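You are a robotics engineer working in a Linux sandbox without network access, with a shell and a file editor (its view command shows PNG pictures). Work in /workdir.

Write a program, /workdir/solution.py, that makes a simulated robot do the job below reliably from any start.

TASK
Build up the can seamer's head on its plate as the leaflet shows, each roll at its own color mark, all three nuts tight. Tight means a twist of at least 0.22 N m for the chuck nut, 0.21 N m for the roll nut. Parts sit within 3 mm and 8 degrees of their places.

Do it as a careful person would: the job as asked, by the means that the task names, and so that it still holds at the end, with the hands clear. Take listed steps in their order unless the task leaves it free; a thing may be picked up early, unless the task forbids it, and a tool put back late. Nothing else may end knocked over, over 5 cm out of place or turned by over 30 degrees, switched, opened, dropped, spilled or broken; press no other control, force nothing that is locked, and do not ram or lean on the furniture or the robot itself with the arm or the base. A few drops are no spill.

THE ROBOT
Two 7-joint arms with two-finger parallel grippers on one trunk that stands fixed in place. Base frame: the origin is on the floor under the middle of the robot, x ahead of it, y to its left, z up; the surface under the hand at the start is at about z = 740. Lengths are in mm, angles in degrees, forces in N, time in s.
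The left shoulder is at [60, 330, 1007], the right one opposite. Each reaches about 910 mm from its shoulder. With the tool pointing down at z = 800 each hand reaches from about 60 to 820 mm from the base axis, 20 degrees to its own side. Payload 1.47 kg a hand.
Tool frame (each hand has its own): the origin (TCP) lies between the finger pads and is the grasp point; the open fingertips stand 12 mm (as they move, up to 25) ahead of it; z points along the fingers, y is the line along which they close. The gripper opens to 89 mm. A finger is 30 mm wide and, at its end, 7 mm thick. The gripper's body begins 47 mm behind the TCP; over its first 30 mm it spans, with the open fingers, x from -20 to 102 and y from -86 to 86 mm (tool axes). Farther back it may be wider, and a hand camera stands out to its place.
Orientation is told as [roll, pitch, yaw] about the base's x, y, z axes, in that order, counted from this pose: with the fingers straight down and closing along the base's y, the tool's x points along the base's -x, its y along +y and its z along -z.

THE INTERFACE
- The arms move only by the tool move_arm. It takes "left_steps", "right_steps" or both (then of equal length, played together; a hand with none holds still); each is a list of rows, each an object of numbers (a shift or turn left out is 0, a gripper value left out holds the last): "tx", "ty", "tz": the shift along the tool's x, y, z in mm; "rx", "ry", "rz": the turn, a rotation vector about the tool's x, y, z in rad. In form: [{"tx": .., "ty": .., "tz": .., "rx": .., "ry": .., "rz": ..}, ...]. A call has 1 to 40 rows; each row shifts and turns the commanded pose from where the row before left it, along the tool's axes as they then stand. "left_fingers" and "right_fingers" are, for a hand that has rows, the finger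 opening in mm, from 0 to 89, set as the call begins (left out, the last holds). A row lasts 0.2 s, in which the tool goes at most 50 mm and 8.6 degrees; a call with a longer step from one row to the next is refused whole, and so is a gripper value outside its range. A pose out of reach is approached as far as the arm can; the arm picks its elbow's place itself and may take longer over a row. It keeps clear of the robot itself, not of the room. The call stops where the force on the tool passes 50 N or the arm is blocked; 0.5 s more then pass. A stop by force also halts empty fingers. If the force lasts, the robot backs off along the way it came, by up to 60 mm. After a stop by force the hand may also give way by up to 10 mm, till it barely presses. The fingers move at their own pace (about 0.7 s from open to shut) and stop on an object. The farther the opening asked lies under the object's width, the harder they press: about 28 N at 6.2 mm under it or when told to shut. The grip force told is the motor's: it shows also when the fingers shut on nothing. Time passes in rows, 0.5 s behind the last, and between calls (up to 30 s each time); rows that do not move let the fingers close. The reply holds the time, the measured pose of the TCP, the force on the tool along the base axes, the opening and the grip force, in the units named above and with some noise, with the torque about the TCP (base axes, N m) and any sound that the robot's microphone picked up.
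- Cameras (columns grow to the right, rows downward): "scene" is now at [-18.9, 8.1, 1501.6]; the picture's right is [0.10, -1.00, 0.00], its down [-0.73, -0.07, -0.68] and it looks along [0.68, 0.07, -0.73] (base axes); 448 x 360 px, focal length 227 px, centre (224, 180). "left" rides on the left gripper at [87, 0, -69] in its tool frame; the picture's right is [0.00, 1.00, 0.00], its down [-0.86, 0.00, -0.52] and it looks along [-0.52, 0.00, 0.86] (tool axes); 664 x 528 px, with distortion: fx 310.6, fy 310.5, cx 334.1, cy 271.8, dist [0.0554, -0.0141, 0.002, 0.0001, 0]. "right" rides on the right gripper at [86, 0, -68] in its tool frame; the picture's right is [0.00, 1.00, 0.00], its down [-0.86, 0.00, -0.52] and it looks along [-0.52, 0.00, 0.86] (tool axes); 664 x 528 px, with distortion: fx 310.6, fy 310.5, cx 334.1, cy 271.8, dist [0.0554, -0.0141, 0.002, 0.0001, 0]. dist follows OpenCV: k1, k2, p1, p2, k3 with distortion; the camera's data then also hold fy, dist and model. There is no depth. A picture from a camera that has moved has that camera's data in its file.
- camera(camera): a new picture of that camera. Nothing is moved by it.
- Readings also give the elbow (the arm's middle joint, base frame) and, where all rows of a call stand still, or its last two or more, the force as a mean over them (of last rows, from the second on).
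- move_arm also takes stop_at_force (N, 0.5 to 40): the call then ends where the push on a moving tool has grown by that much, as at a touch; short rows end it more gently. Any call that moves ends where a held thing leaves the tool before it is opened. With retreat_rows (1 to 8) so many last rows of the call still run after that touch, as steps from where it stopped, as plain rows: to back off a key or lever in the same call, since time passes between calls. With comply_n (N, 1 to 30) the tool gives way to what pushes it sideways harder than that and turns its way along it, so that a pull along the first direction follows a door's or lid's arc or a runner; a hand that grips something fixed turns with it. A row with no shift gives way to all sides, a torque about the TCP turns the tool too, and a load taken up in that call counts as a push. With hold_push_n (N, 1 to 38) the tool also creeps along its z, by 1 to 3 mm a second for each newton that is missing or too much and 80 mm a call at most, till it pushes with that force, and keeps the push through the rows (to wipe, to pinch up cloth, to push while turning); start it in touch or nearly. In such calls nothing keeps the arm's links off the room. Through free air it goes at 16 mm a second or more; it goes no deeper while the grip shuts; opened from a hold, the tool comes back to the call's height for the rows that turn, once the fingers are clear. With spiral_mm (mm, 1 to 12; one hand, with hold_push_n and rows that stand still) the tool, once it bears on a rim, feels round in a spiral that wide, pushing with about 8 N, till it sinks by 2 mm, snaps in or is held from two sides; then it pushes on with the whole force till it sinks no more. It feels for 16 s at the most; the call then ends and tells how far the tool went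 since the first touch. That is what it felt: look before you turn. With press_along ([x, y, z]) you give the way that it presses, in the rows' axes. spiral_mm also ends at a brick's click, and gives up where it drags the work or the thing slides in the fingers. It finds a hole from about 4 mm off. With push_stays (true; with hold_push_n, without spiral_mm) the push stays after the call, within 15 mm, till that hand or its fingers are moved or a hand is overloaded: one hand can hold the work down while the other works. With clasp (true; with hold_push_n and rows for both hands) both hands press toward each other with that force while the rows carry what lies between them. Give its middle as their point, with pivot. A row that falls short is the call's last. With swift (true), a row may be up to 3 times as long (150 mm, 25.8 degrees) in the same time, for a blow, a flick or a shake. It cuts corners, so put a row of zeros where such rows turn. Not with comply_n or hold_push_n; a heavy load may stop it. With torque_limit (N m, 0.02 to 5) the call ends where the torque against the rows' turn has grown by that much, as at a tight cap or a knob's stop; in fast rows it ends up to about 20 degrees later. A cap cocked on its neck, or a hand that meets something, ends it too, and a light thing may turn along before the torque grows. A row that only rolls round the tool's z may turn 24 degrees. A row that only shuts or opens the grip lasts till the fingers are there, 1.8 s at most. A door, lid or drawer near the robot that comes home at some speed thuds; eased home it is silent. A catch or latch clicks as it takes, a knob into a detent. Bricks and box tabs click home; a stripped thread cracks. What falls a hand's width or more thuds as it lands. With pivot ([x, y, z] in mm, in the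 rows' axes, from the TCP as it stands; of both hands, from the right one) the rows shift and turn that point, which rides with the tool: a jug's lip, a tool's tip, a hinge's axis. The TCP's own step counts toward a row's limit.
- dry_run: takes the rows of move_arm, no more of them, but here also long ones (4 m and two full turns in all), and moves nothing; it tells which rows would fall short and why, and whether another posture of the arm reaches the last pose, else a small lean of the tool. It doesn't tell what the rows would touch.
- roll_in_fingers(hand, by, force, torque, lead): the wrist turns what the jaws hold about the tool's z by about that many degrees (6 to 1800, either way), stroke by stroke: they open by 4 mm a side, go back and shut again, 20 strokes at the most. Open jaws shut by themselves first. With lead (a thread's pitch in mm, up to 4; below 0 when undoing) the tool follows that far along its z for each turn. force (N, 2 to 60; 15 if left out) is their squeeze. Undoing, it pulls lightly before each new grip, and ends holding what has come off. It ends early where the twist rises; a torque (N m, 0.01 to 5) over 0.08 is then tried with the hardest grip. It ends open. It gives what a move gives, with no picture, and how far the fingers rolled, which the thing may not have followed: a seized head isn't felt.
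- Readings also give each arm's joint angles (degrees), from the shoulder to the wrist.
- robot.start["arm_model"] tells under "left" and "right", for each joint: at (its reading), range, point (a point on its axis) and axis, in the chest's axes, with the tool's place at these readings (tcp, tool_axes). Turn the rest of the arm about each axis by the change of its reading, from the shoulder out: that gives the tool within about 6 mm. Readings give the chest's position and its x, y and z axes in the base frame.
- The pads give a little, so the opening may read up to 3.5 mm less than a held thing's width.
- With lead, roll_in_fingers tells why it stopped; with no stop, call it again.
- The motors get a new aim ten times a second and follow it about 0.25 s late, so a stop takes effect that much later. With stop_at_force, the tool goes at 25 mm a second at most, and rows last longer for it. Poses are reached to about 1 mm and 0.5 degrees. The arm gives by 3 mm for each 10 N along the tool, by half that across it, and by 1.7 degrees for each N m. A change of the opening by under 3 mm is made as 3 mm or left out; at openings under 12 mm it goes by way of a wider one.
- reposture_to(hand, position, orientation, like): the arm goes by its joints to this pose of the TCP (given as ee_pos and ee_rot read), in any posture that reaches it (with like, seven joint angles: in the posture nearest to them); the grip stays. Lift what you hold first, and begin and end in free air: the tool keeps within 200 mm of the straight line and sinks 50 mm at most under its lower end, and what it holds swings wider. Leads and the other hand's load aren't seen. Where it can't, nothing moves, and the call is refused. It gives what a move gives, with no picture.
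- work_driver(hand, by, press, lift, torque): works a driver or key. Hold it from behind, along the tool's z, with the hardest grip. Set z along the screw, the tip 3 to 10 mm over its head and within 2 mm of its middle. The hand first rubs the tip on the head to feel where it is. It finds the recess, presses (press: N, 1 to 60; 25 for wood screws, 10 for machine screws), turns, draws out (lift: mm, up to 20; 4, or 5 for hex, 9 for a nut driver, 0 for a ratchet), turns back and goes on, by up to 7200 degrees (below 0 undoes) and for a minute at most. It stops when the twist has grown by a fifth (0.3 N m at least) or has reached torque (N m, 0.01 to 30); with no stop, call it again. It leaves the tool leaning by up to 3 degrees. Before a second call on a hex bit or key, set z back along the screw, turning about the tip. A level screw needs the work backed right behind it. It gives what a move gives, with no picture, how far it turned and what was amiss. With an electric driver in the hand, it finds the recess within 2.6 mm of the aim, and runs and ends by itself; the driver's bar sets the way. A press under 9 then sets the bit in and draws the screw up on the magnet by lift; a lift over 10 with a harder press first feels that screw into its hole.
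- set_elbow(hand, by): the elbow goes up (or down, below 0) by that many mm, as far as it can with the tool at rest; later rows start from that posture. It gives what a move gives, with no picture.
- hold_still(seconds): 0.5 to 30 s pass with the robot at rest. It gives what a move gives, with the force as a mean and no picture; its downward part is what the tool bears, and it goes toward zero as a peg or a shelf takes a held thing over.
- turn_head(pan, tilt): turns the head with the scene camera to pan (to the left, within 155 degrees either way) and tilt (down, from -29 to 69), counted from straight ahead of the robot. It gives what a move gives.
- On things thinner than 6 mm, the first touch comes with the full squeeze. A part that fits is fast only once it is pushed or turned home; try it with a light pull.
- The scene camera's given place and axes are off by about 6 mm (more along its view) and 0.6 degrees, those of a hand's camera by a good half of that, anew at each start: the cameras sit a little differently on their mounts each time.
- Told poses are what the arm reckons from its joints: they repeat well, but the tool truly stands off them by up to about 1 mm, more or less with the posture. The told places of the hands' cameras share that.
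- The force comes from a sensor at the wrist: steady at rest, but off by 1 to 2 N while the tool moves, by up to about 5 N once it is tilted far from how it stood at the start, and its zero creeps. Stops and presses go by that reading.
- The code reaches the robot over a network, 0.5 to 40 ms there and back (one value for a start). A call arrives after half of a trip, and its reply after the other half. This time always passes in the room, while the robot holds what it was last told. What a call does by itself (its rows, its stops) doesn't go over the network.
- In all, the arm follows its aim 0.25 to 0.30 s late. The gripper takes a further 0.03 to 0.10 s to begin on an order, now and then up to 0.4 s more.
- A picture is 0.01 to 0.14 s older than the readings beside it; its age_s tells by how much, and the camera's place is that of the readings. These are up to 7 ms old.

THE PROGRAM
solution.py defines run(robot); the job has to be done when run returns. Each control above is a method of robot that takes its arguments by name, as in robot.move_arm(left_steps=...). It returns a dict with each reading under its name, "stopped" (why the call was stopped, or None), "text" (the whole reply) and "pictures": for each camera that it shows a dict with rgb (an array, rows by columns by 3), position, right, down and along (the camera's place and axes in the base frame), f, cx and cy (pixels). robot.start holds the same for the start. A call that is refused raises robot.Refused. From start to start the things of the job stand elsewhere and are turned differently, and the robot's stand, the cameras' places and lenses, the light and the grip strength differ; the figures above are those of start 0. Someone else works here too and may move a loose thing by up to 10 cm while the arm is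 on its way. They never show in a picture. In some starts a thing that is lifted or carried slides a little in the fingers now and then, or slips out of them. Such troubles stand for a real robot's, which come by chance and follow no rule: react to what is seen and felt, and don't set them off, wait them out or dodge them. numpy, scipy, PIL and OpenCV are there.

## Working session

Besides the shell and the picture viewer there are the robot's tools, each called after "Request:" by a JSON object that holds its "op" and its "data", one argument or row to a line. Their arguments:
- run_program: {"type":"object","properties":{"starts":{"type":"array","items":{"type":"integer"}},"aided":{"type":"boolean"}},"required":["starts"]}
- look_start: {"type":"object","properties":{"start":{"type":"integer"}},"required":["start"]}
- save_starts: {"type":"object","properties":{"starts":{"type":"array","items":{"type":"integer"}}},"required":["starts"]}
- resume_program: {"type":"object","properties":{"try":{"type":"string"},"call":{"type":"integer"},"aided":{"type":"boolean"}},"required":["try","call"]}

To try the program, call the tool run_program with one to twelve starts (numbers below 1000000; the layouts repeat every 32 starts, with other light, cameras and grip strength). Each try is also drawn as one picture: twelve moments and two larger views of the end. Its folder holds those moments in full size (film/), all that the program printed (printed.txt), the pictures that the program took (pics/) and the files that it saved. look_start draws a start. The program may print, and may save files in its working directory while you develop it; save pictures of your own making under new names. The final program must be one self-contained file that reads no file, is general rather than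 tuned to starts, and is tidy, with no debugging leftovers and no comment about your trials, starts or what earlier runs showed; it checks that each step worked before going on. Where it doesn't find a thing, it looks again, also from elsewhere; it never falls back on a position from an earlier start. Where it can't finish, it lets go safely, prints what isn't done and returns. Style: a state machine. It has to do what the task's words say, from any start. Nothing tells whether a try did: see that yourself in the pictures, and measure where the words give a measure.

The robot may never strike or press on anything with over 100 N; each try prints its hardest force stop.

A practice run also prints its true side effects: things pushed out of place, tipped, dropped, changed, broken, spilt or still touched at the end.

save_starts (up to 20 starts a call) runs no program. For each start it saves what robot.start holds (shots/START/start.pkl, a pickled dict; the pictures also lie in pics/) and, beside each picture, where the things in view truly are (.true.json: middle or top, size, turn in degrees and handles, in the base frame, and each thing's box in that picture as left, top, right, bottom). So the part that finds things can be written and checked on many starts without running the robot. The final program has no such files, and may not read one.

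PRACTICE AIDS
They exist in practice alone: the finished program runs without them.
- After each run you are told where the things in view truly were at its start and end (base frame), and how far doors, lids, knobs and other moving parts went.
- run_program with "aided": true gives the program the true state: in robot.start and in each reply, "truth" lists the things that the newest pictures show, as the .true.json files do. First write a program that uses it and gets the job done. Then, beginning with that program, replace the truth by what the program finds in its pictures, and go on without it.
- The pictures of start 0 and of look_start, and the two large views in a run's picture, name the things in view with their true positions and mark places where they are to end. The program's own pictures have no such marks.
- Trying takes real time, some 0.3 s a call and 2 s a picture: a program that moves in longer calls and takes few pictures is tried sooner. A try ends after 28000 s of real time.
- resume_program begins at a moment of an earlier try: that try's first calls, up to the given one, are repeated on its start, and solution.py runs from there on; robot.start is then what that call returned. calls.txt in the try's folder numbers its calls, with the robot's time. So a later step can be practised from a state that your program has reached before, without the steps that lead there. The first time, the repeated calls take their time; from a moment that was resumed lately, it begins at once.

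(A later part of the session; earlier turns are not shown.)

```bash
cd /workdir; cat src/a_geometry.py src/b_vision.py
```

```text
"""Builds up the can seamer's head on its plate, in the leaflet's order.

Lengths are in mm, angles in degrees, forces in N; a pose is a 4 x 4 matrix.
"""
from dataclasses import dataclass, field
from enum import Enum, IntEnum, auto
from functools import cached_property, lru_cache
from itertools import product

import cv2
import numpy as np
from scipy.ndimage import gaussian_filter1d
from scipy.spatial.transform import Rotation

TABLE = 740.0
PLATE_TOP = TABLE + 44.0
UP = np.array([0.0, 0.0, 1.0])


# ------------------------------------------------------------------ geometry

def pose_at(position, axes=None):
    pose = np.eye(4)
    pose[:3, 3] = position
    if axes is not None:
        pose[:3, :3] = axes
    return pose


def turn(degrees, axis=UP):
    return Rotation.from_rotvec(np.radians(degrees) * np.asarray(axis, float)).as_matrix()


def carry(pose, points):
    return np.asarray(points, float) @ pose[:3, :3].T + pose[:3, 3]


def shifted(pose, shift):
    return pose_at(pose[:3, 3] + shift, pose[:3, :3])


def inverse(pose):
    return pose_at(-pose[:3, 3] @ pose[:3, :3], pose[:3, :3].T)


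def unit(vectors):
    return vectors / (np.linalg.norm(vectors, axis=-1, keepdims=True) + 1e-12)


def bearing(vector):
    return np.degrees(np.arctan2(vector[1], vector[0]))


def wrapped(angle, period=360.0):
    return (angle + period / 2) % period - period / 2


def angle_between(a, b):
    return np.degrees(np.arccos(np.clip(unit(a) @ unit(b), -1, 1)))


def gap(a, b):
    """Level distance between the origins of two poses."""
    return np.linalg.norm(a[:2, 3] - b[:2, 3])


class Solid:
    """An upright cylinder (size is a radius) or box (size is two half widths)."""

    def __init__(self, size, low, high, x=0.0, y=0.0, rounding=0.8, chamfer=0.0):
        self.is_round = np.isscalar(size)
        self.half = np.array([*np.broadcast_to(size, 2), (high - low) / 2], float)
        self.centre = np.array([x, y, (low + high) / 2], float)
        self.rounding, self.chamfer = rounding, chamfer

    def distance(self, points):
        offset = points - self.centre
        beyond = np.abs(offset) - self.half
        if self.is_round:
            radial = np.hypot(offset[..., 0], offset[..., 1]) - self.half[0]
            beyond = np.stack([radial, beyond[..., 2]], -1)
        return np.linalg.norm(np.maximum(beyond, 0), axis=-1) + np.minimum(beyond.max(-1), 0)

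    def entry(self, eye, rays, grow):
        """How far along each ray the solid begins; infinite for a miss."""
        start, half = eye - self.centre, self.half + grow
        near, far = 0.0, np.inf
        for k in [2] if self.is_round else range(3):
            step = 1 / (rays[..., k] + 1e-12)
            middle, spread = -start[k] * step, half[k] * np.abs(step)
            near, far = np.maximum(near, middle - spread), np.minimum(far, middle + spread)
        if self.is_round:
            level = rays[..., 0] ** 2 + rays[..., 1] ** 2 + 1e-12
            middle = -(rays[..., :2] @ start[:2]) / level
            spread = np.sqrt(np.maximum(middle ** 2 - (start[:2] @ start[:2] - half[0] ** 2) / level, 0))
            near, far = np.maximum(near, middle - spread), np.minimum(far, middle + spread)
        return np.where(near < far, near, np.inf)

    def rim(self, height, spacing, inset=0.0):
        """Points round the solid at a height over its centre, and the wall's normals there."""
        half = self.half - inset
        if self.is_round:
            angles = np.linspace(0, 2 * np.pi, max(10, int(2 * np.pi * half[0] / spacing)), endpoint=False)
            normals = np.c_[np.cos(angles), np.sin(angles), 0 * angles]
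            points = normals * half[0]
        else:
            points, normals = [], []
            for across, along in ((0, 1), (1, 0)):
                count = max(3, int(2 * half[along] / spacing))
                steps = np.linspace(-half[along], half[along], count + 2)[1:-1, None] * np.eye(3)[along]
                for normal in (np.eye(3)[across], -np.eye(3)[across]):
                    points.append(steps + normal * half[across])
                    normals.append(np.tile(normal, (count, 1)))
            points, normals = np.vstack(points), np.vstack(normals)
        return points + self.centre + height * UP, normals

    def edges(self, eye, spacing, hollow=False):
        """The edges that face the eye: their corners, where they seem to lie, and their directions."""
        top, slope = self.half[2], self.chamfer
        points, wall = self.rim(top, spacing, slope)
        facing = -1 if hollow else 1
        groups = [(points, facing * wall, UP + 0 * wall)]
        points, wall = self.rim(-top, spacing)
        groups.append((points, facing * wall, -UP + 0 * wall))
        if slope:
            points, wall = self.rim(top - slope, spacing)
            groups.append((points, wall, unit(wall + UP)))
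        found = []
        for points, one, other in groups:
            sight = unit(eye - points)
            a, b = (one * sight).sum(1, keepdims=True), (other * sight).sum(1, keepdims=True)
            bulge = unit(np.where(a * b < 0, np.abs(b) * one + np.abs(a) * other, one + other))
            seeming = points + (0 if slope else self.rounding) * (bulge - one - other)
            found.append(np.stack([points, seeming, unit(np.cross(one, other))], 1)[np.maximum(a, b)[:, 0] > 0])
        if self.is_round and not hollow:
            sight = (eye - self.centre) * [1, 1, 0]
            aside = np.degrees(np.arccos(min(1.0, self.half[0] / (np.linalg.norm(sight) + 1e-9))))
            heights = np.arange(1.5 - top, top - 1 - slope, spacing)[:, None] * UP
            for side in (aside, -aside):
                points = self.centre + turn(side) @ unit(sight) * self.half[0] + heights
                found.append(np.stack([points, points, UP + 0 * points], 1))
        return np.vstack(found)

    def skin(self, spacing):
        """Points all over the surface."""
        steps = [np.linspace(-h, h, int(np.ceil(2 * h / spacing)) + 1) for h in self.half]
        if self.is_round:
            return np.vstack([self.rim(height, spacing)[0] for height in steps[2]])
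        points = np.stack(np.meshgrid(*steps), -1).reshape(-1, 3)
        return points[np.isclose(np.abs(points), self.half).any(1)] + self.centre


@dataclass(eq=False)
class Shape:
    """Solids and holes in a thing's own frame, whose origin is the middle of its foot."""
    name: str
    solids: list
    holes: list = field(default_factory=list)
    colour: str = ""
    period: float = 0.0   # turn after which it fits again; 0 for a round thing
    girth: float = 0.0    # width where the fingers take it when it stands upright
    tips: float = 2.0     # height of the fingertips over its foot in that grip
    rests: tuple = ()     # tilts about its x axis, other than upright, at which it can lie
    handle: Solid = None  # where the fingers take it then
    two_faced: bool = False   # looks the same either way up

    @cached_property
    def middle(self):
        return np.average([solid.centre for solid in self.solids], 0, [solid.half.prod() for solid in self.solids])

    @property
    def height(self):
        return max(solid.centre[2] + solid.half[2] for solid in self.solids)

    @cached_property
    def skin(self):
        return np.vstack([solid.skin(7) for solid in self.solids])

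    @cached_property
    def extent(self):
        return max(np.linalg.norm(np.abs(solid.centre) + solid.half) for solid in self.solids)


@dataclass(eq=False)
class Thing:
    shape: Shape
    pose: np.ndarray
    score: float = 0.0

    @property
    def skin(self):
        return carry(self.pose, self.shape.skin)

    @property
    def middle(self):
        return carry(self.pose, self.shape.middle)

    @property
    def tilt(self):
        return angle_between(self.pose[:3, 2], UP)

    @property
    def rest(self):
        """The tilt at which it comes to lie."""
        return min((0, *self.shape.rests), key=lambda rest: abs(rest - self.tilt))

    def apart(self, other):
        return np.linalg.norm((self.middle - other.middle)[:2])

    def turned(self, spin):
        """The thing, turned by a matrix about its middle."""
        return Thing(self.shape, pose_at(self.middle - spin @ self.middle, spin) @ self.pose, self.score)

    def flipped(self):
        return self.turned(turn(180, self.pose[:3, 0]))

    def laid_at(self, spot, level=TABLE):
        return Thing(self.shape, shifted(self.pose, [*(spot - self.middle)[:2], level - self.skin[:, 2].min()]))

    def settled(self):
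        """The part as it comes to lie when it is let go just over the table."""
        return self.turned(turn(self.rest - self.tilt, unit(np.cross(UP, self.pose[:3, 2])))).laid_at(self.middle)

    def distance(self, points):
        local = carry(inverse(self.pose), points)
        return np.min([solid.distance(local) for solid in self.shape.solids], 0)

    def entry(self, eye, rays, grow=0.0):
        eye, rays = carry(inverse(self.pose), eye), rays @ self.pose[:3, :3]
        return np.min([solid.entry(eye, rays, grow) for solid in self.shape.solids], 0)

    def edges(self, eye, spacing, blockers):
        """Points and directions, in its own frame, of the edges that the eye can see."""
        local = carry(inverse(self.pose), eye)
        edges = np.vstack([solid.edges(local, spacing) for solid in self.shape.solids]
                          + [hole.edges(local, spacing, True) for hole in self.shape.holes])
        rays = carry(self.pose, edges[:, 0]) - eye
        seen = self.entry(eye, rays, -0.15) > 1
        for blocker, margin in blockers:
            seen &= blocker.entry(eye, rays, margin) > 1
        return edges[seen, 1], edges[seen, 2]


def ring(name, radius, height, bore, colour, tips, groove=0.0):
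    walls = [Solid(radius, 0, height, rounding=0.9)]
    if groove:
        walls = [Solid(radius - depth, third * height / 3, (third + 1) * height / 3)
                 for third, depth in enumerate((0, groove, 0))]
    return Shape(name, walls, [Solid(bore, 0, height, rounding=0.4)], colour, 0, 2 * radius, tips,
                 (90, 180), Solid(radius, 0, height), two_faced=True)


SPACER = ring("chuck spacer", 18, 19.5, 12.4, "black", 3)
CHUCK = Shape("seaming chuck", [Solid(26, 0, 8.5, rounding=0.1), Solid(24, 8.5, 16.7, rounding=1.5)],
              [Solid((8.5, 8.5), 0, 16.7, rounding=0)], "pale", 90, 52, 1.5, (180,), Solid(26, 0, 8.5))
CHUCK_NUT = ring("chuck nut", 16.8, 16.1, 6, "red", 4)
ARM = Shape("roll arm", [Solid((50.5, 15.3), 0, 13.7), Solid(5, 13.7, 43), Solid(4, 43, 60, chamfer=1)],
            [Solid(7.3, 0, 13.7, x=-36), Solid(4.3, 0, 13.7, x=36)], "pale", 360, 10, 17, (90,), Solid(5, 28, 43))
BUSHING = Shape("bushing", [Solid(13.4, 0, 4.5, rounding=0.65), Solid(9, 4.5, 23, chamfer=1.2)],
                [Solid(5.2, 0, 23, rounding=1.2)], "bronze", 0, 18, 7, (104, 180), Solid(13.4, 0, 4.5))
GOLD_ROLL = ring("gold roll", 22.4, 17.9, 9.3, "gold", 8, groove=3)
BLUE_ROLL = ring("blue roll", 22.4, 17.9, 9.3, "blue", 8, groove=3)
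COLLAR = ring("thrust collar", 13.5, 8.2, 5.5, "pale", 1.5)
ROLL_NUT = ring("roll nut", 13.8, 13.9, 4.3, "black", 3.5)
PARTS = (SPACER, CHUCK, CHUCK_NUT, ARM, BUSHING, GOLD_ROLL, BLUE_ROLL, COLLAR, ROLL_NUT)

STUD_Y = 58.0
PLATE = Shape("plate", [Solid((60, 95), -12, 0, rounding=2), Solid(11.5, 0, 17.5, chamfer=1),
                        Solid((8, 8), 17.5, 35.4, chamfer=2), Solid(5, 35.4, 55, chamfer=1.2)]
              + [Solid(radius, 0, height, x, y, chamfer=1.6)
                 for x, radius, height in ((-36, 7, 24), (36, 4, 18.5)) for y in (STUD_Y, -STUD_Y)])
PEDESTAL = Shape("pedestal", [Solid((54, 88), TABLE - PLATE_TOP, -12)])
LEAFLET = Shape("leaflet", [Solid((90, 210), 0, 297, x=90)])
LEAFLET_LEAN = 27.0


def tip_reach(opening):
    """How far the fingertips stand ahead of the TCP; they swing on 55 mm links."""
    return np.sqrt(55.0 ** 2 - (opening / 2 - 9.035) ** 2) - 30.04


@lru_cache(maxsize=None)
def hand_shape(opening):
    """The gripper in its tool frame, without the camera."""
    tip, inner = tip_reach(opening), opening / 2
    solids = [Solid((30, 52), -62, -46), Solid((37, 58), -165, -62), Solid((10, 25), -118, -68, x=-46)]
    for side in (1, -1):
        for width, near, far, start, end in ((15, 0, 7, 0, 7), (15, 0, 14, 7, 37), (10, 0, 20, 37, 50),
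                                             (10, 2, 34, 50, 62), (10, 2, 49, 62, 95)):
            solids.append(Solid((width, (far - near) / 2), tip - end, tip - start, y=side * (inner + (near + far) / 2)))
    return Shape("hand", solids)


@lru_cache(maxsize=None)
def hand_skin(opening):
    """Points all over the gripper, its camera and the wrist, in the tool frame."""
    solids = hand_shape(opening).solids + [Solid((18, 17), -95, -46, x=86), Solid(58, -305, -165)]
    return np.vstack([solid.skin(6 if solid.centre[2] > -90 else 20) for solid in solids])


# -------------------------------------------------------------------- vision

class Upset(IntEnum):
    """How far a part may be from standing upright on the table."""
    NONE = 0
    TIPPED = 1
    LEANING = 2


def camera_pose(picture):
    u, _, vt = np.linalg.svd(np.array([picture["right"], picture["down"], picture["along"]], float).T)
    return pose_at(picture["position"], u @ vt)


class View:
    """One picture with its camera; mount corrects the camera's told place (mm) and aim (degrees)."""

    def __init__(self, picture, told, mount=np.zeros(6), blockers=()):
        self.image, self.told = np.asarray(picture["rgb"], np.float32), told
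        self.focal = np.array([picture["f"], picture.get("fy", picture["f"])], float)
        self.centre = np.array([picture["cx"], picture["cy"]], float)
        self.lens = np.array(picture.get("dist", np.zeros(5)), float)
        self.blockers = list(blockers)
        self.remount(mount)

    def remount(self, mount):
        self.mount = mount
        self.pose = self.told @ pose_at(mount[:3], turn(1, mount[3:]))
        self.eye = self.pose[:3, 3]

    def lower(self, height):
        """Corrects a picture that was taken lower than it was told."""
        self.told = shifted(self.told, -height * UP)
        self.blockers = [(Thing(thing.shape, shifted(thing.pose, -height * UP)), margin) for thing, margin in self.blockers]
        self.remount(self.mount)

    def project(self, points):
        seen = (points - self.eye) @ self.pose[:3, :3]
        x, y = (np.clip(seen[..., k] / np.maximum(seen[..., 2], 1), -1.6, 1.6) for k in (0, 1))
        k1, k2, p1, p2, k3 = self.lens
        r2 = np.minimum(x * x + y * y, 2.5)
        scale = 1 + r2 * (k1 + r2 * (k2 + r2 * k3))
        return self.centre + self.focal * np.stack([x * scale + 2 * p1 * x * y + p2 * (r2 + 2 * x * x),
                                                    y * scale + 2 * p2 * x * y + p1 * (r2 + 2 * y * y)], -1)

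    def rays(self, pixels):
        matrix = np.array([[self.focal[0], 0, self.centre[0]], [0, self.focal[1], self.centre[1]], [0, 0, 1]])
< truncated lines 348-382 >
...ack holds the expected errors along and about the axes; the result is the share of edges found.
    """
    spread = np.r_[slack, mount_slack].astype(float)
    free = np.flatnonzero(spread)
    first, middle, mount, change, support = thing.pose, thing.middle, views[0].mount, np.zeros(12), 0.0

    def apply(delta):
        spin = turn(1, axes @ delta[3:6])
        thing.pose = pose_at(middle + axes @ delta[:3] - spin @ middle, spin) @ first
        if spread[6:].any():
            for view in views:
                view.remount(mount + delta[6:])

    for reach in reaches:
        matches = []
        for view in views:
            spacing = max(1.5, 4 * np.linalg.norm(view.eye - middle) / view.focal[0])
            points, tangents = thing.edges(view.eye, spacing, view.blockers + [(other, 0.0) for other in others])
            pixels = view.project(carry(thing.pose, points))
            normals = unit(view.project(carry(thing.pose, points + 0.1 * tangents)) - pixels)[:, ::-1] * [1, -1]
            keep = view.inside(pixels)
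            if keep.sum() > 5:
                offsets, strength = find_edges(view, pixels[keep], normals[keep], reach)
                found = pixels[keep] + normals[keep] * offsets[:, None]
                matches.append((view, points[keep], normals[keep], found, np.clip((strength - 1.5) / 6, 0, 1)))
        if not matches:
            return 0.0
        trust = np.concatenate([match[4] for match in matches])

        def misses(delta):
            apply(delta)
            return np.concatenate([((view.project(carry(thing.pose, points)) - found) * normals).sum(1)
                                   for view, points, normals, found, _ in matches])

        miss = misses(change)
        slopes = np.stack([(misses(change + 0.01 * np.eye(12)[k]) - miss) / 0.01 for k in free], 1)
        step = np.zeros(len(free))
        for _ in range(5):
            weights = 0.5 * trust / (1 + (4 * (miss + slopes @ step) / reach) ** 2)
            step = -np.linalg.solve(slopes.T @ (slopes * weights[:, None]) + np.diag(spread[free] ** -2),
                                    slopes.T @ (miss * weights) + change[free] / spread[free] ** 2)
        change[free] += step
        support = np.mean(trust * np.exp(-0.5 * (misses(change) / 0.7) ** 2))
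    return support


def surest(things):
    return max(things, key=lambda thing: thing.score)


def free_sight(view, rays, blockers, reach=np.inf):
    """Which rays meet no blocker within that many times their length."""
    clear = np.ones(rays.shape[:-1], bool)
    for blocker, margin in blockers:
        clear &= blocker.entry(view.eye, rays, margin) >= reach
    return clear


def pixel_grid(left, top, right, bottom, step):
    return np.stack(np.meshgrid(np.arange(left, right, step), np.arange(top, bottom, step)), -1)


def over_table(spots):
    return (np.abs(spots[..., 0] - 620) < 370) & (np.abs(spots[..., 1]) < 640)


def colour_masks(view, ground=None):
    """The pixels of each colour, judged against the table's green so that the light doesn't matter.

    On a grey ground, given by its pixels, pale and black are judged against that.
    """
    rows, columns = view.image.shape[:2]
    rays = view.rays(pixel_grid(4, 4, columns, rows, 8))
    logs = np.log(cv2.GaussianBlur(view.image, (0, 0), 0.7) + 6)
    table = logs[4::8, 4::8][over_table(view.on_level(rays, TABLE)) & free_sight(view, rays, view.blockers)]
    greenness = table[:, 1] - (table[:, 0] + table[:, 2]) / 2
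    table = table[(greenness > 0.1) & (greenness < 0.4)]
    reference = np.median(table, 0) if len(table) > 20 else np.log([85, 115, 92])
    red, green, blue = np.moveaxis(logs - reference, -1, 0)
    red, blue, bright = red - green, blue - green, (red + green + blue) / 3
    grey = (red > 0.17) & (red < 0.45) & (blue > 0.02) & (blue < 0.45)
    bright, lighter, darker = (bright, 0.05, -0.1) if ground is None else (bright - np.median(bright[ground]), 0.3, -0.35)
    return {"pale": grey & (bright > lighter),
            "grey": grey & (bright > -0.75) & (bright < 0.3),
            "black": (grey & (bright < darker)) | ((bright < -0.8) & (red > 0.08) & (red < 0.6) & (blue > 0))
                     | ((bright < -1.2) & (np.maximum(red, np.abs(blue)) < 0.4)),
            "blue": (blue > 0.45) & (red < 0.12),
            "gold": (blue < -0.62) & (red > 0) & (red < 0.75),
            "bronze": (red > 0.42) & (red < 1.1) & (blue < -0.08) & (blue > -0.75),
            "red": (red > 0.9) & (blue > -0.45)}


def match_outline(view, mask, height, centre, span, yaws, weights):
    """Best level pose, near centre, for a pattern of weights(x, y) laid over a mask seen from above."""
    cell = 3.0
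    steps = np.arange(-span - 260, span + 260, cell)
    grid = np.stack(np.broadcast_arrays(centre[0] + steps[:, None], centre[1] + steps, height), -1)
    above = sample(2 * mask.astype(np.float32) - 1, view.project(grid))
    above *= free_sight(view, grid - view.eye, view.blockers)
    allowed = (np.abs(steps[:, None]) <= span) & (np.abs(steps) <= span)
    x, y = np.meshgrid(*[np.arange(-84, 85) * cell] * 2, indexing="ij")
    best = -np.inf, None
    for yaw in yaws:
        cos, sin = turn(yaw)[:2, 0]
        pattern = weights(cos * x + sin * y, cos * y - sin * x).astype(np.float32)
        scores = cv2.filter2D(above, -1, pattern / np.abs(pattern).sum(), borderType=cv2.BORDER_CONSTANT) * allowed
        if scores.max() > best[0]:
            best = scores.max(), pose_at(grid[np.unravel_index(scores.argmax(), scores.shape)], turn(yaw))
    return best


def find_plate(view, centre, span):
    """The plate as a grey rectangle with table round it, or None."""
    def weights(x, y):
        beyond = np.maximum(np.abs(x) - 60, np.abs(y) - 95)
        return 1.0 * ((beyond < 0) & (beyond > -25)) - 1.0 * ((beyond > 0) & (beyond < 18))

    score, pose = match_outline(view, colour_masks(view)["grey"], PLATE_TOP, centre, span, range(-40, 41, 2), weights)
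    return Thing(PLATE, pose, score) if score > 0.4 else None


def find_leaflet(view, plate):
    """The leaflet, by the pale foot of its page somewhere behind the plate, or None."""
    def weights(x, y):
        foot = np.sign(x - 4.5) * (np.abs(x - 4.5) < 12) * (np.abs(y) < 210)
        return foot - 1.0 * ((x > 0) & (x < 30) & (np.abs(np.abs(y) - 228) < 12))

    score, pose = match_outline(view, colour_masks(view)["pale"], TABLE, carry(plate.pose, [220, 0, 0]), 150,
                                range(-20, 21), weights)
    return Thing(LEAFLET, pose @ pose_at([0, 0, 0], turn(LEAFLET_LEAN, [0, 1, 0])), score) if score > 0.35 else None


def gold_side(view, plate):
    """+1 if the gold mark is on the plate's left and the blue one on its right, -1 if the reverse, 0 if unseen."""
    masks, votes = colour_masks(view), 0.0
    for side in (1, -1):
        label = [[-60, side * y, z] for y in range(40, 80, 2) for z in (-9, -7.5, -6, -4.5)]
        pixels = view.project(carry(plate.pose, label))[None]
        gold, blue = (sample(masks[colour].astype(np.float32), pixels).mean() for colour in ("gold", "blue"))
        votes += side * (gold - blue)
    return int(np.sign(votes)) if abs(votes) > 0.25 else 0


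def match_colour(view, evidence, part, span):
    """Slides a part by up to span to where its colour fills it and ends round it.

    evidence is +1 on that colour, -1 off it and 0 where hidden; returns the agreement and the share in sight.
    """
    middle = part.middle
    scale = view.focal[0] / ((middle - view.eye) @ view.pose[:3, 2])
    corners = view.project(part.skin)
    low, high = corners.min(0) - 6 * scale - 2, corners.max(0) + 6 * scale + 2
    step = max(1.0, scale)
    pixels = pixel_grid(*low, *high, step)
    rays = view.rays(pixels)
    depth = part.entry(view.eye, rays)
    own = np.isfinite(depth)
    band = np.isfinite(part.entry(view.eye, rays, 4.0)) & np.isinf(part.entry(view.eye, rays, 1.2))
    if part.shape.colour == "pale":
        # Bright metal mirrors the table in its walls, so only the faces count.
        hits = view.eye + rays * np.where(own, depth, 0)[..., None]
        own &= part.distance(hits + 0.5 * UP) > 0.4
        for hole in part.shape.holes:
            in_hole = own & (hole.distance(carry(inverse(part.pose), hits)) < 0.01)
            own, band = own & ~in_hole, band | in_hole
    pattern = ((own / max(own.sum(), 1) - band / max(band.sum(), 1)) / 2).astype(np.float32)
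    pad = int(span * scale / step)
    around = sample(evidence, pixel_grid(*(low - pad * step), *(high + pad * step), step))
    scores = cv2.matchTemplate(around, pattern, cv2.TM_CCORR)
    row, column = np.unravel_index(scores.argmax(), scores.shape)
    in_sight = np.abs(around[row:row + len(own), column:column + own.shape[1]] * pattern).sum()
    pixel = view.project(middle) + (np.array([column, row]) - pad) * step
    part.pose = shifted(part.pose, view.on_level(view.rays(pixel), middle[2]) - middle) if pad else part.pose
    return scores.max(), in_sight


def attitudes(shape, upset):
    """The ways in which a part may lie, each with whether it is leaning on something then."""
    tilts = [(0, 0, False)] + [(rest, 0, False) for rest in shape.rests if upset >= Upset.TIPPED]
    if upset >= Upset.LEANING:
        tilts += product((25, 50), (0, 90, 270), [True]) if shape is ARM else product(range(20, 180, 22), [0], [True])
    return [(turn(tilt, [1, 0, 0]) @ turn(spin), leaning) for tilt, spin, leaning in tilts
            if tilt <= 90 or not shape.two_faced]


def fit_loose(view, evidence, lying, leaning, blockers):
    """The part, turned and slid from where it is lying till it best explains a patch of colour; or None."""
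    period = lying.shape.period if round(lying.tilt) % 180 == 0 else 360
    guesses = [lying.turned(turn(yaw)) for yaw in range(0, int(period) or 1, 15 if leaning else 10)]
    for guess in guesses:
        guess.score = match_colour(view, evidence, guess, 18)[0]
    ways = [guess for guess in guesses if guess.score >= max(0.25, surest(guesses).score - 0.12)]
    slack = [2, 2, 2, 8, 8, 10] if leaning else [2, 2, 0, 0, 0, 10 if period else 0]
    for way in ways:
        match_colour(view, evidence, way, 6)
        scale = view.focal[0] / np.linalg.norm(way.middle - view.eye)
        support = fit_edges([view], way, slack, (2 + 2 * scale, 2 + scale, 2, 1.5), others=blockers)
        agreement, in_sight = match_colour(view, evidence, way, 0)
        way.score = (agreement / in_sight + support) / 2 - 0.06 * leaning if in_sight > (0.5 if leaning else 0.75) else 0.0
    return surest(ways) if ways else None


def match_parts(view, shapes, upsets, fixtures, plate=None):
    """Ways to explain the patches of colour on the table, or else on the plate, by parts of these shapes."""
    rows, columns = view.image.shape[:2]
    level, rays = PLATE_TOP if plate else TABLE, view.rays(pixel_grid(1, 1, columns + 1, rows + 1, 3))
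    spots = view.on_level(rays, level + 4)
    sight = free_sight(view, spots - view.eye, view.blockers + [(thing, 3.0) for thing in fixtures], 1)
    sight &= plate.distance(spots) < 45 if plate else over_table(spots) & (np.linalg.norm(spots - view.eye, axis=-1) < 620)
    ground = sight & (plate.distance(spots) < 4.1) if plate else sight
    if not shapes or ground.sum() < 100:
        return []
    sight, ground = (mask.repeat(3, 0).repeat(3, 1)[:rows, :columns] for mask in (sight, ground))
    masks, found = colour_masks(view, ground if plate else None), []
    for colour in dict.fromkeys(shape.colour for shape in shapes):
        evidence = ((2.0 * masks[colour] - 1) * sight).astype(np.float32)
        patches = cv2.morphologyEx((evidence > 0).astype(np.uint8), cv2.MORPH_CLOSE, np.ones((3, 3)))
        _, _, stats, middles = cv2.connectedComponentsWithStats(patches)
        for area, middle in zip(stats[1:, cv2.CC_STAT_AREA], middles[1:]):
            spot = view.on_level(view.rays(middle), level + 12)
            area = area * ((spot - view.eye) @ view.pose[:3, 2] / view.focal[0]) ** 2
            for shape in shapes:
                share = area / (4 * shape.solids[0].half[:2].prod())
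                if shape.colour == colour and (0.1 if upsets[shape] else 0.25) < share < 4:
                    for axes, leaning in attitudes(shape, upsets[shape]):
                        lying = Thing(shape, pose_at(spot, axes)).laid_at(spot, level)
                        found.append(fit_loose(view, evidence, lying, leaning, fixtures))
    return [part for part in found if part and (not plate or plate.distance(np.r_[part.middle[:2], level]) < 0.1)]


def find_parts(view, shapes, upsets, fixtures):
    """The loose parts of these shapes in this picture; those that were upset may lie on the plate too."""
    plate = next(thing for thing in fixtures if thing.shape is PLATE)
    found = match_parts(view, shapes, upsets, fixtures)
    found += match_parts(view, [shape for shape in shapes if upsets[shape]], upsets, fixtures, plate)
    parts = []
    for part in sorted(found, key=lambda part: -part.score):
        sure = part.score > (0.7 if part.shape.colour == "pale" else 0.52)
        if sure and all(other.distance(part.middle) > 6 and other.apart(part) > 18 for other in parts):
            parts.append(part)
    return parts


def fit_held(view, part, axes, others):
    """Finds where a part sits between the fingers, whose axes are given; returns the share of edges found."""
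    first, spin = part.pose, 4 if part.shape.period else 0
    middle = carry(first, [0, 0, part.shape.tips + 3])

    def guess(slack, across=0, along=0, swing=0):
        swung = turn(swing, axes[:, 1])
        twin = Thing(part.shape, pose_at(middle + axes @ [across, 0, along] - swung @ middle, swung) @ first)
        twin.score = fit_edges([view], twin, slack, (8, 6, 4, 3, 2, 2), axes, others)
        return twin

    best = guess([2, 0.5, 0, 0, 0, spin])
    if best.score < 0.4 or gap(best.pose, first) > 1.6:
        # It may have slid down the pads, or along them in any way and swung between them.
        slid = surest(guess([0.6, 0.5, 4, 0, 0, spin], 0, along) for along in (-4, 0, 4, 8))
        swung = surest(guess([4, 0.5, 4, 0.3, 10, 2 * spin], *start)
                       for start in product((0, -4, 4), (0, -4, 4, 8), (0, -14, 14)))
        best = slid if slid.score > best.score - 0.02 else best
        best = swung if swung.score > best.score + 0.1 else best
        part.pose = best.pose
    return best.score


def fit_on_post(view, shape, seat, travel, others):
    """The part as it sits on its post, anywhere from its seat up to travel above."""
    best = None
    for height in np.arange(0, travel + 2, 3.0):
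        part = Thing(shape, shifted(seat, height * UP))
        part.score = fit_edges([view], part, [0.3, 0.3, 3, 0, 0, 1 if shape.period else 0], (4, 3, 2, 2), others=others)
        if best is None or part.score > best.score + 0.02:
            best = part
    return best
```

```bash
cd /workdir; sed -n 45,90p src/b_vision.py; cat src/c_motion.py src/d_plan.py
```

```text
        return self.centre + self.focal * np.stack([x * scale + 2 * p1 * x * y + p2 * (r2 + 2 * x * x),
                                                    y * scale + 2 * p2 * x * y + p1 * (r2 + 2 * y * y)], -1)

    def rays(self, pixels):
        matrix = np.array([[self.focal[0], 0, self.centre[0]], [0, self.focal[1], self.centre[1]], [0, 0, 1]])
        flat = cv2.undistortPoints(np.array(pixels, float).reshape(-1, 1, 2), matrix, self.lens)[:, 0]
        return (np.c_[flat, np.ones(len(flat))] @ self.pose[:3, :3].T).reshape(*np.shape(pixels)[:-1], 3)

    def on_level(self, rays, height):
        return self.eye + rays * (height - self.eye[2]) / np.minimum(rays[..., 2:], -1e-3)

    def inside(self, pixels, border=3):
        return ((pixels >= border) & (pixels < np.array(self.image.shape[1::-1]) - border)).all(-1)


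def sample(image, pixels, mode=cv2.INTER_LINEAR):
    return cv2.remap(image, np.asarray(pixels, np.float32), None, mode)


def find_edges(view, pixels, normals, reach):
    """Offset along each normal to the likeliest edge within reach (px), and that edge's strength."""
    offsets = np.arange(-reach - 2, reach + 2.01, 0.25)
    line, along = pixels[:, None] + normals[:, None] * offsets[:, None], normals[:, None, ::-1] * [1, -1]
    profile = sum(sample(view.image, line + k * along, cv2.INTER_CUBIC) for k in (-1, 0, 1)) / 3
    # The lens blurs in linear light, so only there is an edge steepest at its true place.
    profile = np.maximum(profile, 1)
    level = profile.mean(1, keepdims=True)
    profile = (profile / level) ** 2.2 * level / 2.2
    slope = 4 * np.linalg.norm(gaussian_filter1d(profile, 2, axis=1, order=1), axis=2)
    before, here, after, offsets = slope[:, :-2], slope[:, 1:-1], slope[:, 2:], offsets[1:-1]
    peaks = (here > before) & (here >= after) & (np.abs(offsets) <= reach)
    best = np.arange(len(pixels)), np.argmax(peaks * here * np.exp(-0.5 * (offsets / reach) ** 2), 1)
    a, b, c = before[best], here[best], after[best]
    return offsets[best[1]] + 0.125 * (a - c) / np.minimum(a - 2 * b + c, -1e-6), b * peaks[best]


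def fit_edges(views, thing, slack, reaches, axes=np.eye(3), others=(), mount_slack=np.zeros(6)):
    """Moves the thing, and if allowed the camera's mount, till its edges lie on those in the pictures.

    slack holds the expected errors along and about the axes; the result is the share of edges found.
    """
    spread = np.r_[slack, mount_slack].astype(float)
    free = np.flatnonzero(spread)
    first, middle, mount, change, support = thing.pose, thing.middle, views[0].mount, np.zeros(12), 0.0

    def apply(delta):


# -------------------------------------------------------------------- motion

FINGERS_DOWN = np.diag([-1.0, 1.0, -1.0])
WIDE_OPEN = 89
TRAVEL_LEVEL = PLATE_TOP + 72   # above everything that can stand on the plate
LOOK_LEVEL = TABLE + 72         # above everything that can stand on the table
WRIST = [0, 0, -247]            # in the tool frame
WRIST_RANGE = 148.0             # either way from the camera facing away from the shoulder


class Dropped(Exception):
    """The part is no longer between the fingers."""


class Hindered(Exception):
    """A move did not end where it should."""


def tool_pose(position, yaw, pitch=0.0, roll=0.0):
    return pose_at(position, Rotation.from_euler("xyz", [roll, pitch, yaw], degrees=True).as_matrix() @ FINGERS_DOWN)


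def angles_of(pose):
    """Yaw, pitch and roll of a tool pose."""
    return Rotation.from_matrix(pose[:3, :3] @ FINGERS_DOWN).as_euler("xyz", degrees=True)[::-1].copy()


def grip_on(shape, yaw, tilt):
    """The tool's pose in a part's frame; a tilted hand takes it nearer to the pads' lower corner."""
    axes, lean = tool_pose([0, 0, 0], yaw, tilt)[:3, :3], np.sin(np.radians(tilt))
    aside = np.clip(25 * lean, -8, 8)
    tips = shape.tips + (15 - abs(aside)) * abs(lean)
    return pose_at(tips * UP + axes @ [aside, 0, -tip_reach(shape.girth)], axes)


def eased(count):
    """Shares of a way, one a row, that start and end gently."""
    steps = np.minimum(np.minimum(np.arange(1, count + 1), np.arange(count, 0, -1)), 3)
    return np.cumsum(steps) / steps.sum()


class Arm:
    """One arm with its gripper and camera."""

    def __init__(self, robot, side):
        self.robot, self.side = robot, side
        self.sign = 1 if side == "left" else -1
        self.shoulder = np.array([60.0, 330.0 * self.sign, 1007.0])
        self.reading = robot.start
        self.height_error = 0.0    # of the told poses
        self.mount = np.zeros(6)
        self.plate = None          # the plate's pose as this arm finds it
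        self.held = None           # the part in the fingers, posed in the tool frame
        self.girth = 0.0           # its width there
        self.failures = []         # tool poses that were tried in vain
        self.aim = self.pose
        self.camera = inverse(self.pose) @ camera_pose(robot.start["pictures"][side])

    def read(self, name):
        return np.array(self.reading[f"{self.side}_{name}"], float)

    @property
    def pose(self):
        return tool_pose(self.read("ee_pos") - self.height_error * UP, *self.read("ee_rot")[::-1])

    @property
    def hand(self):
        return Thing(hand_shape(round(float(self.read("gripper_width")))), self.pose)

    @property
    def load(self):
        return Thing(self.held.shape, self.pose @ self.held.pose)

    def look(self):
        picture = self.robot.camera(camera=self.side)["pictures"][self.side]
        return View(picture, self.pose @ self.camera, self.mount, [(self.hand, 1.0)])

    def heading(self, position):
        return bearing(position[:2] - self.shoulder[:2])

    def wrist(self, pose):
        """How far a pose turns the wrist from the middle of its range."""
        return wrapped(angles_of(pose)[0] - self.heading(pose[:3, 3]) - 180)

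    def facing(self, position, wrist, pitch=0.0):
        return tool_pose(position, self.heading(position) + 180 + wrist, pitch)

    def slack(self, pose):
        """How much farther the arm could stretch at a pose."""
        back = self.shoulder - carry(pose, WRIST)
        along = back @ pose[:3, 2]
        return 648.9 - np.hypot(along, np.sqrt(back @ back - along ** 2) - 76)

    def within_reach(self, pose, margin):
        """The pose, drawn toward the shoulder as far as needed."""
        inward = unit((self.shoulder - pose[:3, 3]) * [1, 1, 0])
        return shifted(pose, inward * 1.1 * max(0.0, margin - self.slack(pose)))

    def at_level(self, pose, level):
        """The pose, raised or lowered till the lowest point of the hand and its load is at a level."""
        lowest = carry(pose, hand_skin(20))[:, 2].min()
        if self.held:
            lowest = min(lowest, carry(pose, self.held.skin)[:, 2].min())
        return shifted(pose, (level - lowest) * UP)

    def note(self, reply, trust=1.0):
        """Takes in a reply; trust is how far the commanded pose is drawn to the measured one."""
        self.reading = reply
        error = inverse(self.aim) @ self.pose
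        if reply["stopped"]:
            trust = 1.0
        spin = Rotation.from_matrix(error[:3, :3]).as_rotvec()
        self.aim = self.aim @ pose_at(trust * error[:3, 3], Rotation.from_rotvec(trust * spin).as_matrix())
        if self.held and self.is_empty():
            raise Dropped(f"the {self.held.shape.name} slipped out")

    def is_empty(self):
        return self.read("gripper_width") < self.girth / 2 - 1

    def move(self, poses, trust=0.0, fingers=None, **options):
        """Runs through poses, one a row; returns why it stopped early, if it did."""
        if fingers is not None:
            options[f"{self.side}_fingers"] = float(fingers)
        for start in range(0, len(poses), 40):
            rows, aim = [], self.aim
            for pose in poses[start:start + 40]:
                step, aim = inverse(aim) @ pose, pose
                values = np.r_[step[:3, 3], Rotation.from_matrix(step[:3, :3]).as_rotvec()].round(6)
                rows.append(dict(zip(("tx", "ty", "tz", "rx", "ry", "rz"), values.tolist())))
            reply = self.robot.move_arm(**{f"{self.side}_steps": rows}, **options)
            self.aim = aim
            self.note(reply, trust if start + 40 >= len(poses) else 0.0)
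            if reply["stopped"]:
                return reply["stopped"]
        return None

    def set_fingers(self, opening):
        self.move([self.aim], fingers=min(opening, WIDE_OPEN))

    def line(self, start, end, start_wrist, pace):
        """Eased poses along a straight line, with the wrist turning the way that stays in its range."""
        first, last = angles_of(start), angles_of(end)
        first[0] = self.heading(start[:3, 3]) + 180 + start_wrist
        last[0] = self.heading(end[:3, 3]) + 180 + self.wrist(end)
        shift, swing = end[:3, 3] - start[:3, 3], last - first
        shares = eased(int(max(np.linalg.norm(shift) / pace, np.linalg.norm(swing) / 7.8)) + 3)
        margin = min(self.slack(start), self.slack(end), 15)
        return [self.within_reach(tool_pose(start[:3, 3] + share * shift, *(first + share * swing)), margin)
                for share in shares] + [end]

    @property
    def winding(self):
        """The wrist's present turn, which may be over half a round."""
        joint = self.sign * self.read("joint angles")[6]
        return joint + wrapped(self.wrist(self.aim) - joint)

    def glide(self, *waypoints, pace=36.0, fingers=None):
        """Moves through free air."""
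        poses, start, wrist = [], self.aim, self.winding
        for end in waypoints:
            poses += self.line(start, end, wrist, pace)
            start, wrist = end, self.wrist(end)
        stopped = self.move(poses + [start], 0.4, fingers)
        if stopped or np.linalg.norm(self.pose[:3, 3] - start[:3, 3]) > 4 or abs(self.wrist(self.pose) - wrist) > 4:
            self.aim = self.pose
            self.failures.append(start)
            raise Hindered(stopped or "the arm fell short")

    def rise(self):
        """Straight up to the travel level, if below it."""
        for _ in range(2):
            height = self.at_level(self.pose, TRAVEL_LEVEL)[2, 3] - self.pose[2, 3]
            if height > 3:
                shares = [*eased(int(height / 20) + 3), 1]
                if self.move([shifted(self.aim, share * height * UP) for share in shares], 1.0):
                    raise Hindered("the hand could not rise")

    def travel(self, target, fingers=None):
        """Up, over everything and down to a pose."""
        self.rise()
        above = self.at_level(target, TRAVEL_LEVEL)
        self.glide(*([above, target] if above[2, 3] > target[2, 3] + 3 else [target]), fingers=fingers)

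    def feel_to(self, target, force, pace):
        """Moves slowly in a straight line; returns whether it was stopped by a touch."""
        shift = target[:3, 3] - self.aim[:3, 3]
        count = int(np.linalg.norm(shift) / pace) + 1
        poses = [shifted(target, -shift * left / count) for left in range(count - 1, -1, -1)]
        return bool(self.move(poses, stop_at_force=force))

    def press_down(self, poses, force, **options):
        """Keeps a downward push through the poses."""
        self.move(poses, 1.0, hold_push_n=force, press_along=(-UP @ self.aim[:3, :3]).tolist(), **options)

    def let_go(self, play):
        self.held = None
        self.set_fingers(self.girth + play)

    @property
    def is_contorted(self):
        """Whether the shoulder or the wrist has folded over to its other side."""
        _, _, twist, _, roll, _, _ = self.read("joint angles")
        return max(abs(twist), abs(roll)) > 95

    def set_posture(self):
        """Brings the elbow up and the upper arm to lean forward, far from the ends of the joints."""
        _, lean, twist = self.read("joint angles")[:3]
        if lean < 0 or abs(twist) > 45 or self.is_contorted:
            like = [-self.sign * self.heading(self.pose[:3, 3]), 15, 0, 95, 0, 70, self.sign * self.wrist(self.pose)]
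            self.note(self.robot.reposture_to(hand=self.side, position=self.read("ee_pos").tolist(),
                                              orientation=self.read("ee_rot").tolist(), like=[float(a) for a in like]))


# ------------------------------------------------------------------ planning

YAWS = range(0, 360, 10)
PITCHES = range(-35, 81, 5)   # below these the camera would meet the table, above them the wrist
APPROACH_PLAY = (14, 7)   # how much wider than a part the fingers come down: roomy, narrow
RELEASE_PLAY = 7


@dataclass(eq=False)
class Step:
    """One part of the leaflet's sequence, with heights counted from the plate's top."""
    shape: Shape
    y: float
    seat: float
    ledge: float         # the lowest edge on which it can catch
    post: float
    pitch: float = 0.0   # of a nut's thread
    twist: float = 0.0   # at which a nut is tight, in N m

    def pose(self, plate):
        return plate @ pose_at([0, self.y, self.seat])


def leaflet_steps(gold):
    """The leaflet's sequence; gold is the side of the plate, +1 for the left, that bears the gold mark."""
    steps = [Step(SPACER, 0, 0, 17.5, 55), Step(CHUCK, 0, 19, 35.4, 55), Step(CHUCK_NUT, 0, 36, 55, 55, 1.5, 0.22)]
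    for shapes, *measures in (((ARM, ARM), 0, 18.5, 24), ((BUSHING, BUSHING), 14, 43, 60),
                              ((GOLD_ROLL, BLUE_ROLL), 18.5, 37, 60), ((COLLAR, COLLAR), 37, 43, 60),
                              ((ROLL_NUT, ROLL_NUT), 45, 60, 60, 1.25, 0.21)):
        steps += [Step(shape, side * STUD_Y, *measures) for shape, side in zip(shapes, (gold, -gold))]
    return steps


@dataclass(eq=False)
class Grip:
    """A way to take a part: by which arm, how, and whether it can go straight onto the plate so."""
    cost: float
    arm: Arm = None
    part: Thing = None
    tool: np.ndarray = None   # in the part's frame
    girth: float = 0.0
    play: float = 0.0
    direct: bool = False


def clearance(points, obstacles):
    """Least distance from the points to any of the obstacles, each less its margin."""
    least = 20.0
    for obstacle, margin in obstacles:
        near = points[np.linalg.norm(points - obstacle.pose[:3, 3], axis=1) < obstacle.shape.extent + 20]
        if len(near):
            least = min(least, obstacle.distance(near).min() - margin)
    return least


def pose_cost(arm, tool, opening, obstacles):
    """How awkward it is to come straight down to a tool pose; infinite if it can't be done."""
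    slack = min(arm.slack(tool), arm.slack(shifted(tool, (TRAVEL_LEVEL + 40 - tool[2, 3]) * UP)))
    wrist = abs(arm.wrist(tool))
    across = arm.sign * (arm.plate[1, 3] - tool[1, 3])
    inward = tool[:2, 2] @ unit(arm.shoulder[:2] - tool[:2, 3])
    if slack < 2 or wrist > WRIST_RANGE or across > 200 or inward > 0.6:
        return np.inf
    points = carry(tool, hand_skin(round(min(opening, WIDE_OPEN))))
    room = 3 * clearance(points, obstacles)
    if room < 3 or points[:, 2].min() < TABLE + 1:
        return np.inf
    room = min(room, *(clearance(points + height * UP, obstacles) for height in (6, 22, 45)))
    if room < 1:
        return np.inf
    cramped = 400 - np.linalg.norm((carry(tool, WRIST) - arm.shoulder)[:2])
    failed = sum(gap(tool, other) < 10 and np.trace(tool[:3, :3].T @ other[:3, :3]) > 2.9 for other in arm.failures)
    return (0.5 * max(0, 22 - slack) + 0.1 * max(0, wrist - 110) + 0.1 * max(0, cramped) + 40 * max(0, inward - 0.3)
            + 2 * max(0, 9 - room) + 0.005 * wrist + 25 * failed)


def yaw_costs(arm, shape, pose, tilt, play, obstacles):
    return np.array([pose_cost(arm, pose @ grip_on(shape, yaw, tilt), shape.girth + play, obstacles) for yaw in YAWS])


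def alike_turns(shape):
    """The turns about its axis that leave a part fitting its place."""
    return range(0, 360, int(shape.period) or YAWS.step)


def plan_grip(arms, part, around, step=None, mounted=None):
    """The best grip on a loose part; with a step, preferably one that also suits its place on the plate."""
    if part.tilt > 12:
        return plan_turning(arms, part, around)
    shape, best = part.shape, Grip(np.inf)
    # An arm is steadiest when the fingers close along its length.
    style = 3 * np.abs(np.cos(np.radians(YAWS))) if shape is ARM else np.zeros(len(YAWS))
    for tilt, play, arm in product(sorted(range(-35, 36, 5), key=abs), APPROACH_PLAY, arms):
        basic = 0.8 * abs(tilt) + (APPROACH_PLAY[0] - play)
        if basic >= best.cost:
            continue
        taking = basic + style + yaw_costs(arm, shape, part.pose, tilt, play, around)
        options = [(taking + 30, False)]
        if step and abs(tilt) <= 10 and np.isfinite(taking).any():
            placing = yaw_costs(arm, shape, step.pose(arm.plate), tilt, RELEASE_PLAY, mounted)
            placing = np.min([np.roll(placing, spin // YAWS.step) for spin in alike_turns(shape)], 0)
            options.append((taking + placing, True))
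        for costs, direct in options:
            if costs.min() < best.cost:
                best = Grip(costs.min(), arm, part, grip_on(shape, YAWS[costs.argmin()], tilt), shape.girth, play, direct)
    return best


def landing_cost(held, girth, pitch):
    """How poor it is to let a part, posed in the tool frame, go on the table from a hand at this pitch."""
    tool = tool_pose([0, 0, 0], 0, pitch)
    part = Thing(held.shape, tool @ held.pose)
    drop = max(0, part.skin[:, 2].min() - (hand_skin(round(girth)) @ tool[2, :3]).min())
    # From a small tilt it falls upright; from its side it takes one more turn.
    outcomes = [(part.tilt / 8) ** 2 + max(0, part.tilt - 62) ** 2]
    outcomes += [50 + ((part.tilt - rest) / 3) ** 2 for rest in part.shape.rests if rest < 180]
    return min(outcomes) + (pitch / 20) ** 2 + (drop / 3) ** 2


def turning_grips(part):
    """Grips across a tipped part's handle, as cost and tool pose, the best first."""
    handle, grips = part.shape.handle, []
    girth, floor = round(2 * handle.half[0]), part.skin[:, 2].min()
    line = carry(part.pose, handle.centre + np.linspace(-1, 1, 15)[:, None] * handle.half[2] * UP)
    for facing, pitch, aside, depth in product((0, 180), PITCHES, range(-10, 11, 2), (3, 5, 8, 11)):
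        axes = tool_pose([0, 0, 0], bearing(part.pose[:, 2]) + facing, pitch)[:3, :3]
        tool = pose_at(line.mean(0) + axes @ [aside, 0, depth - tip_reach(girth)], axes)
        local = carry(inverse(tool), line)
        on_pads = np.mean((np.abs(local[:, 0]) < 14) & (local[:, 2] < tip_reach(girth) - 1))
        if on_pads > 0.6 and carry(tool, hand_skin(girth))[:, 2].min() > floor + 1.5:
            held = Thing(part.shape, inverse(tool) @ part.pose)
            landing = min(landing_cost(held, girth, after) for after in PITCHES)
            grips.append((landing + (pitch / 20) ** 2 + (aside / 5) ** 2 + (11 - depth) / 2 + 20 * (1 - on_pads), tool))
    return sorted(grips, key=lambda grip: grip[0])


def plan_turning(arms, part, around):
    """The best grip by which to turn a tipped part toward upright, about the line along which the fingers close."""
    girth, best = 2 * part.shape.handle.half[0], Grip(np.inf)
    spins = YAWS[::2] if part.rest == 180 else (0, -12, 12, -24, 24, -36, 36)
    for (basic, level), spin, play, arm in product(turning_grips(part), spins, APPROACH_PLAY, arms):
        basic += APPROACH_PLAY[0] - play + (0 if part.rest == 180 else abs(spin) / 2)
        if basic < best.cost:
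            grip = pose_at([0, 0, 0], turn(spin)) @ inverse(part.pose) @ level
            cost = basic + pose_cost(arm, part.pose @ grip, girth + play, around + [(part, 0.0)])
            if cost < best.cost:
                best = Grip(cost, arm, part, grip, girth, play)
    return best


def best_release(arm, tools, obstacles):
    """The least awkward of some tool poses in which to let the held part go, and its cost."""
    costs = [pose_cost(arm, tool, arm.girth + RELEASE_PLAY, obstacles) + 0.02 * abs(arm.wrist(tool) - arm.winding)
             for tool in tools]
    return tools[np.argmin(costs)], min(costs)


def plan_set_down(arm, taker, obstacles):
    """A tool pose that puts the held part on a roomy spot of the table, in easy reach of the taker; or None."""
    spots = np.array([[x, arm.plate[1, 3] + y, TABLE] for x in range(400, 700, 20) for y in range(-300, 301, 20)], float)
    room = np.min([obstacle.distance(spots + 4 * UP) for obstacle, _ in obstacles], 0) - arm.held.shape.solids[0].half[0]
    costs = np.maximum(0, 75 - room) + 0.03 * np.linalg.norm(spots - arm.pose[:3, 3], axis=1)
    for user in (arm, taker):
        costs += np.maximum(0, np.abs(np.linalg.norm(spots[:, :2] - user.shoulder[:2], axis=1) - 530) - 110)
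        costs += np.maximum(0, user.sign * (user.plate[1, 3] - spots[:, 1]) - 150)
    best, least = None, np.inf
    for pitch, index in product(PITCHES, np.argsort(costs)[:40:2]):
        basic = landing_cost(arm.held, arm.girth, pitch) + 0.3 * costs[index]
        if basic < least and room[index] > 15:
            level = arm.at_level(tool_pose(spots[index], 0, pitch), TABLE + 1.5)
            tool, cost = best_release(arm, [tool_pose(level[:3, 3], yaw, pitch) for yaw in YAWS[::2]], obstacles)
            if basic + cost < least:
                best, least = tool, basic + cost
    return best
```

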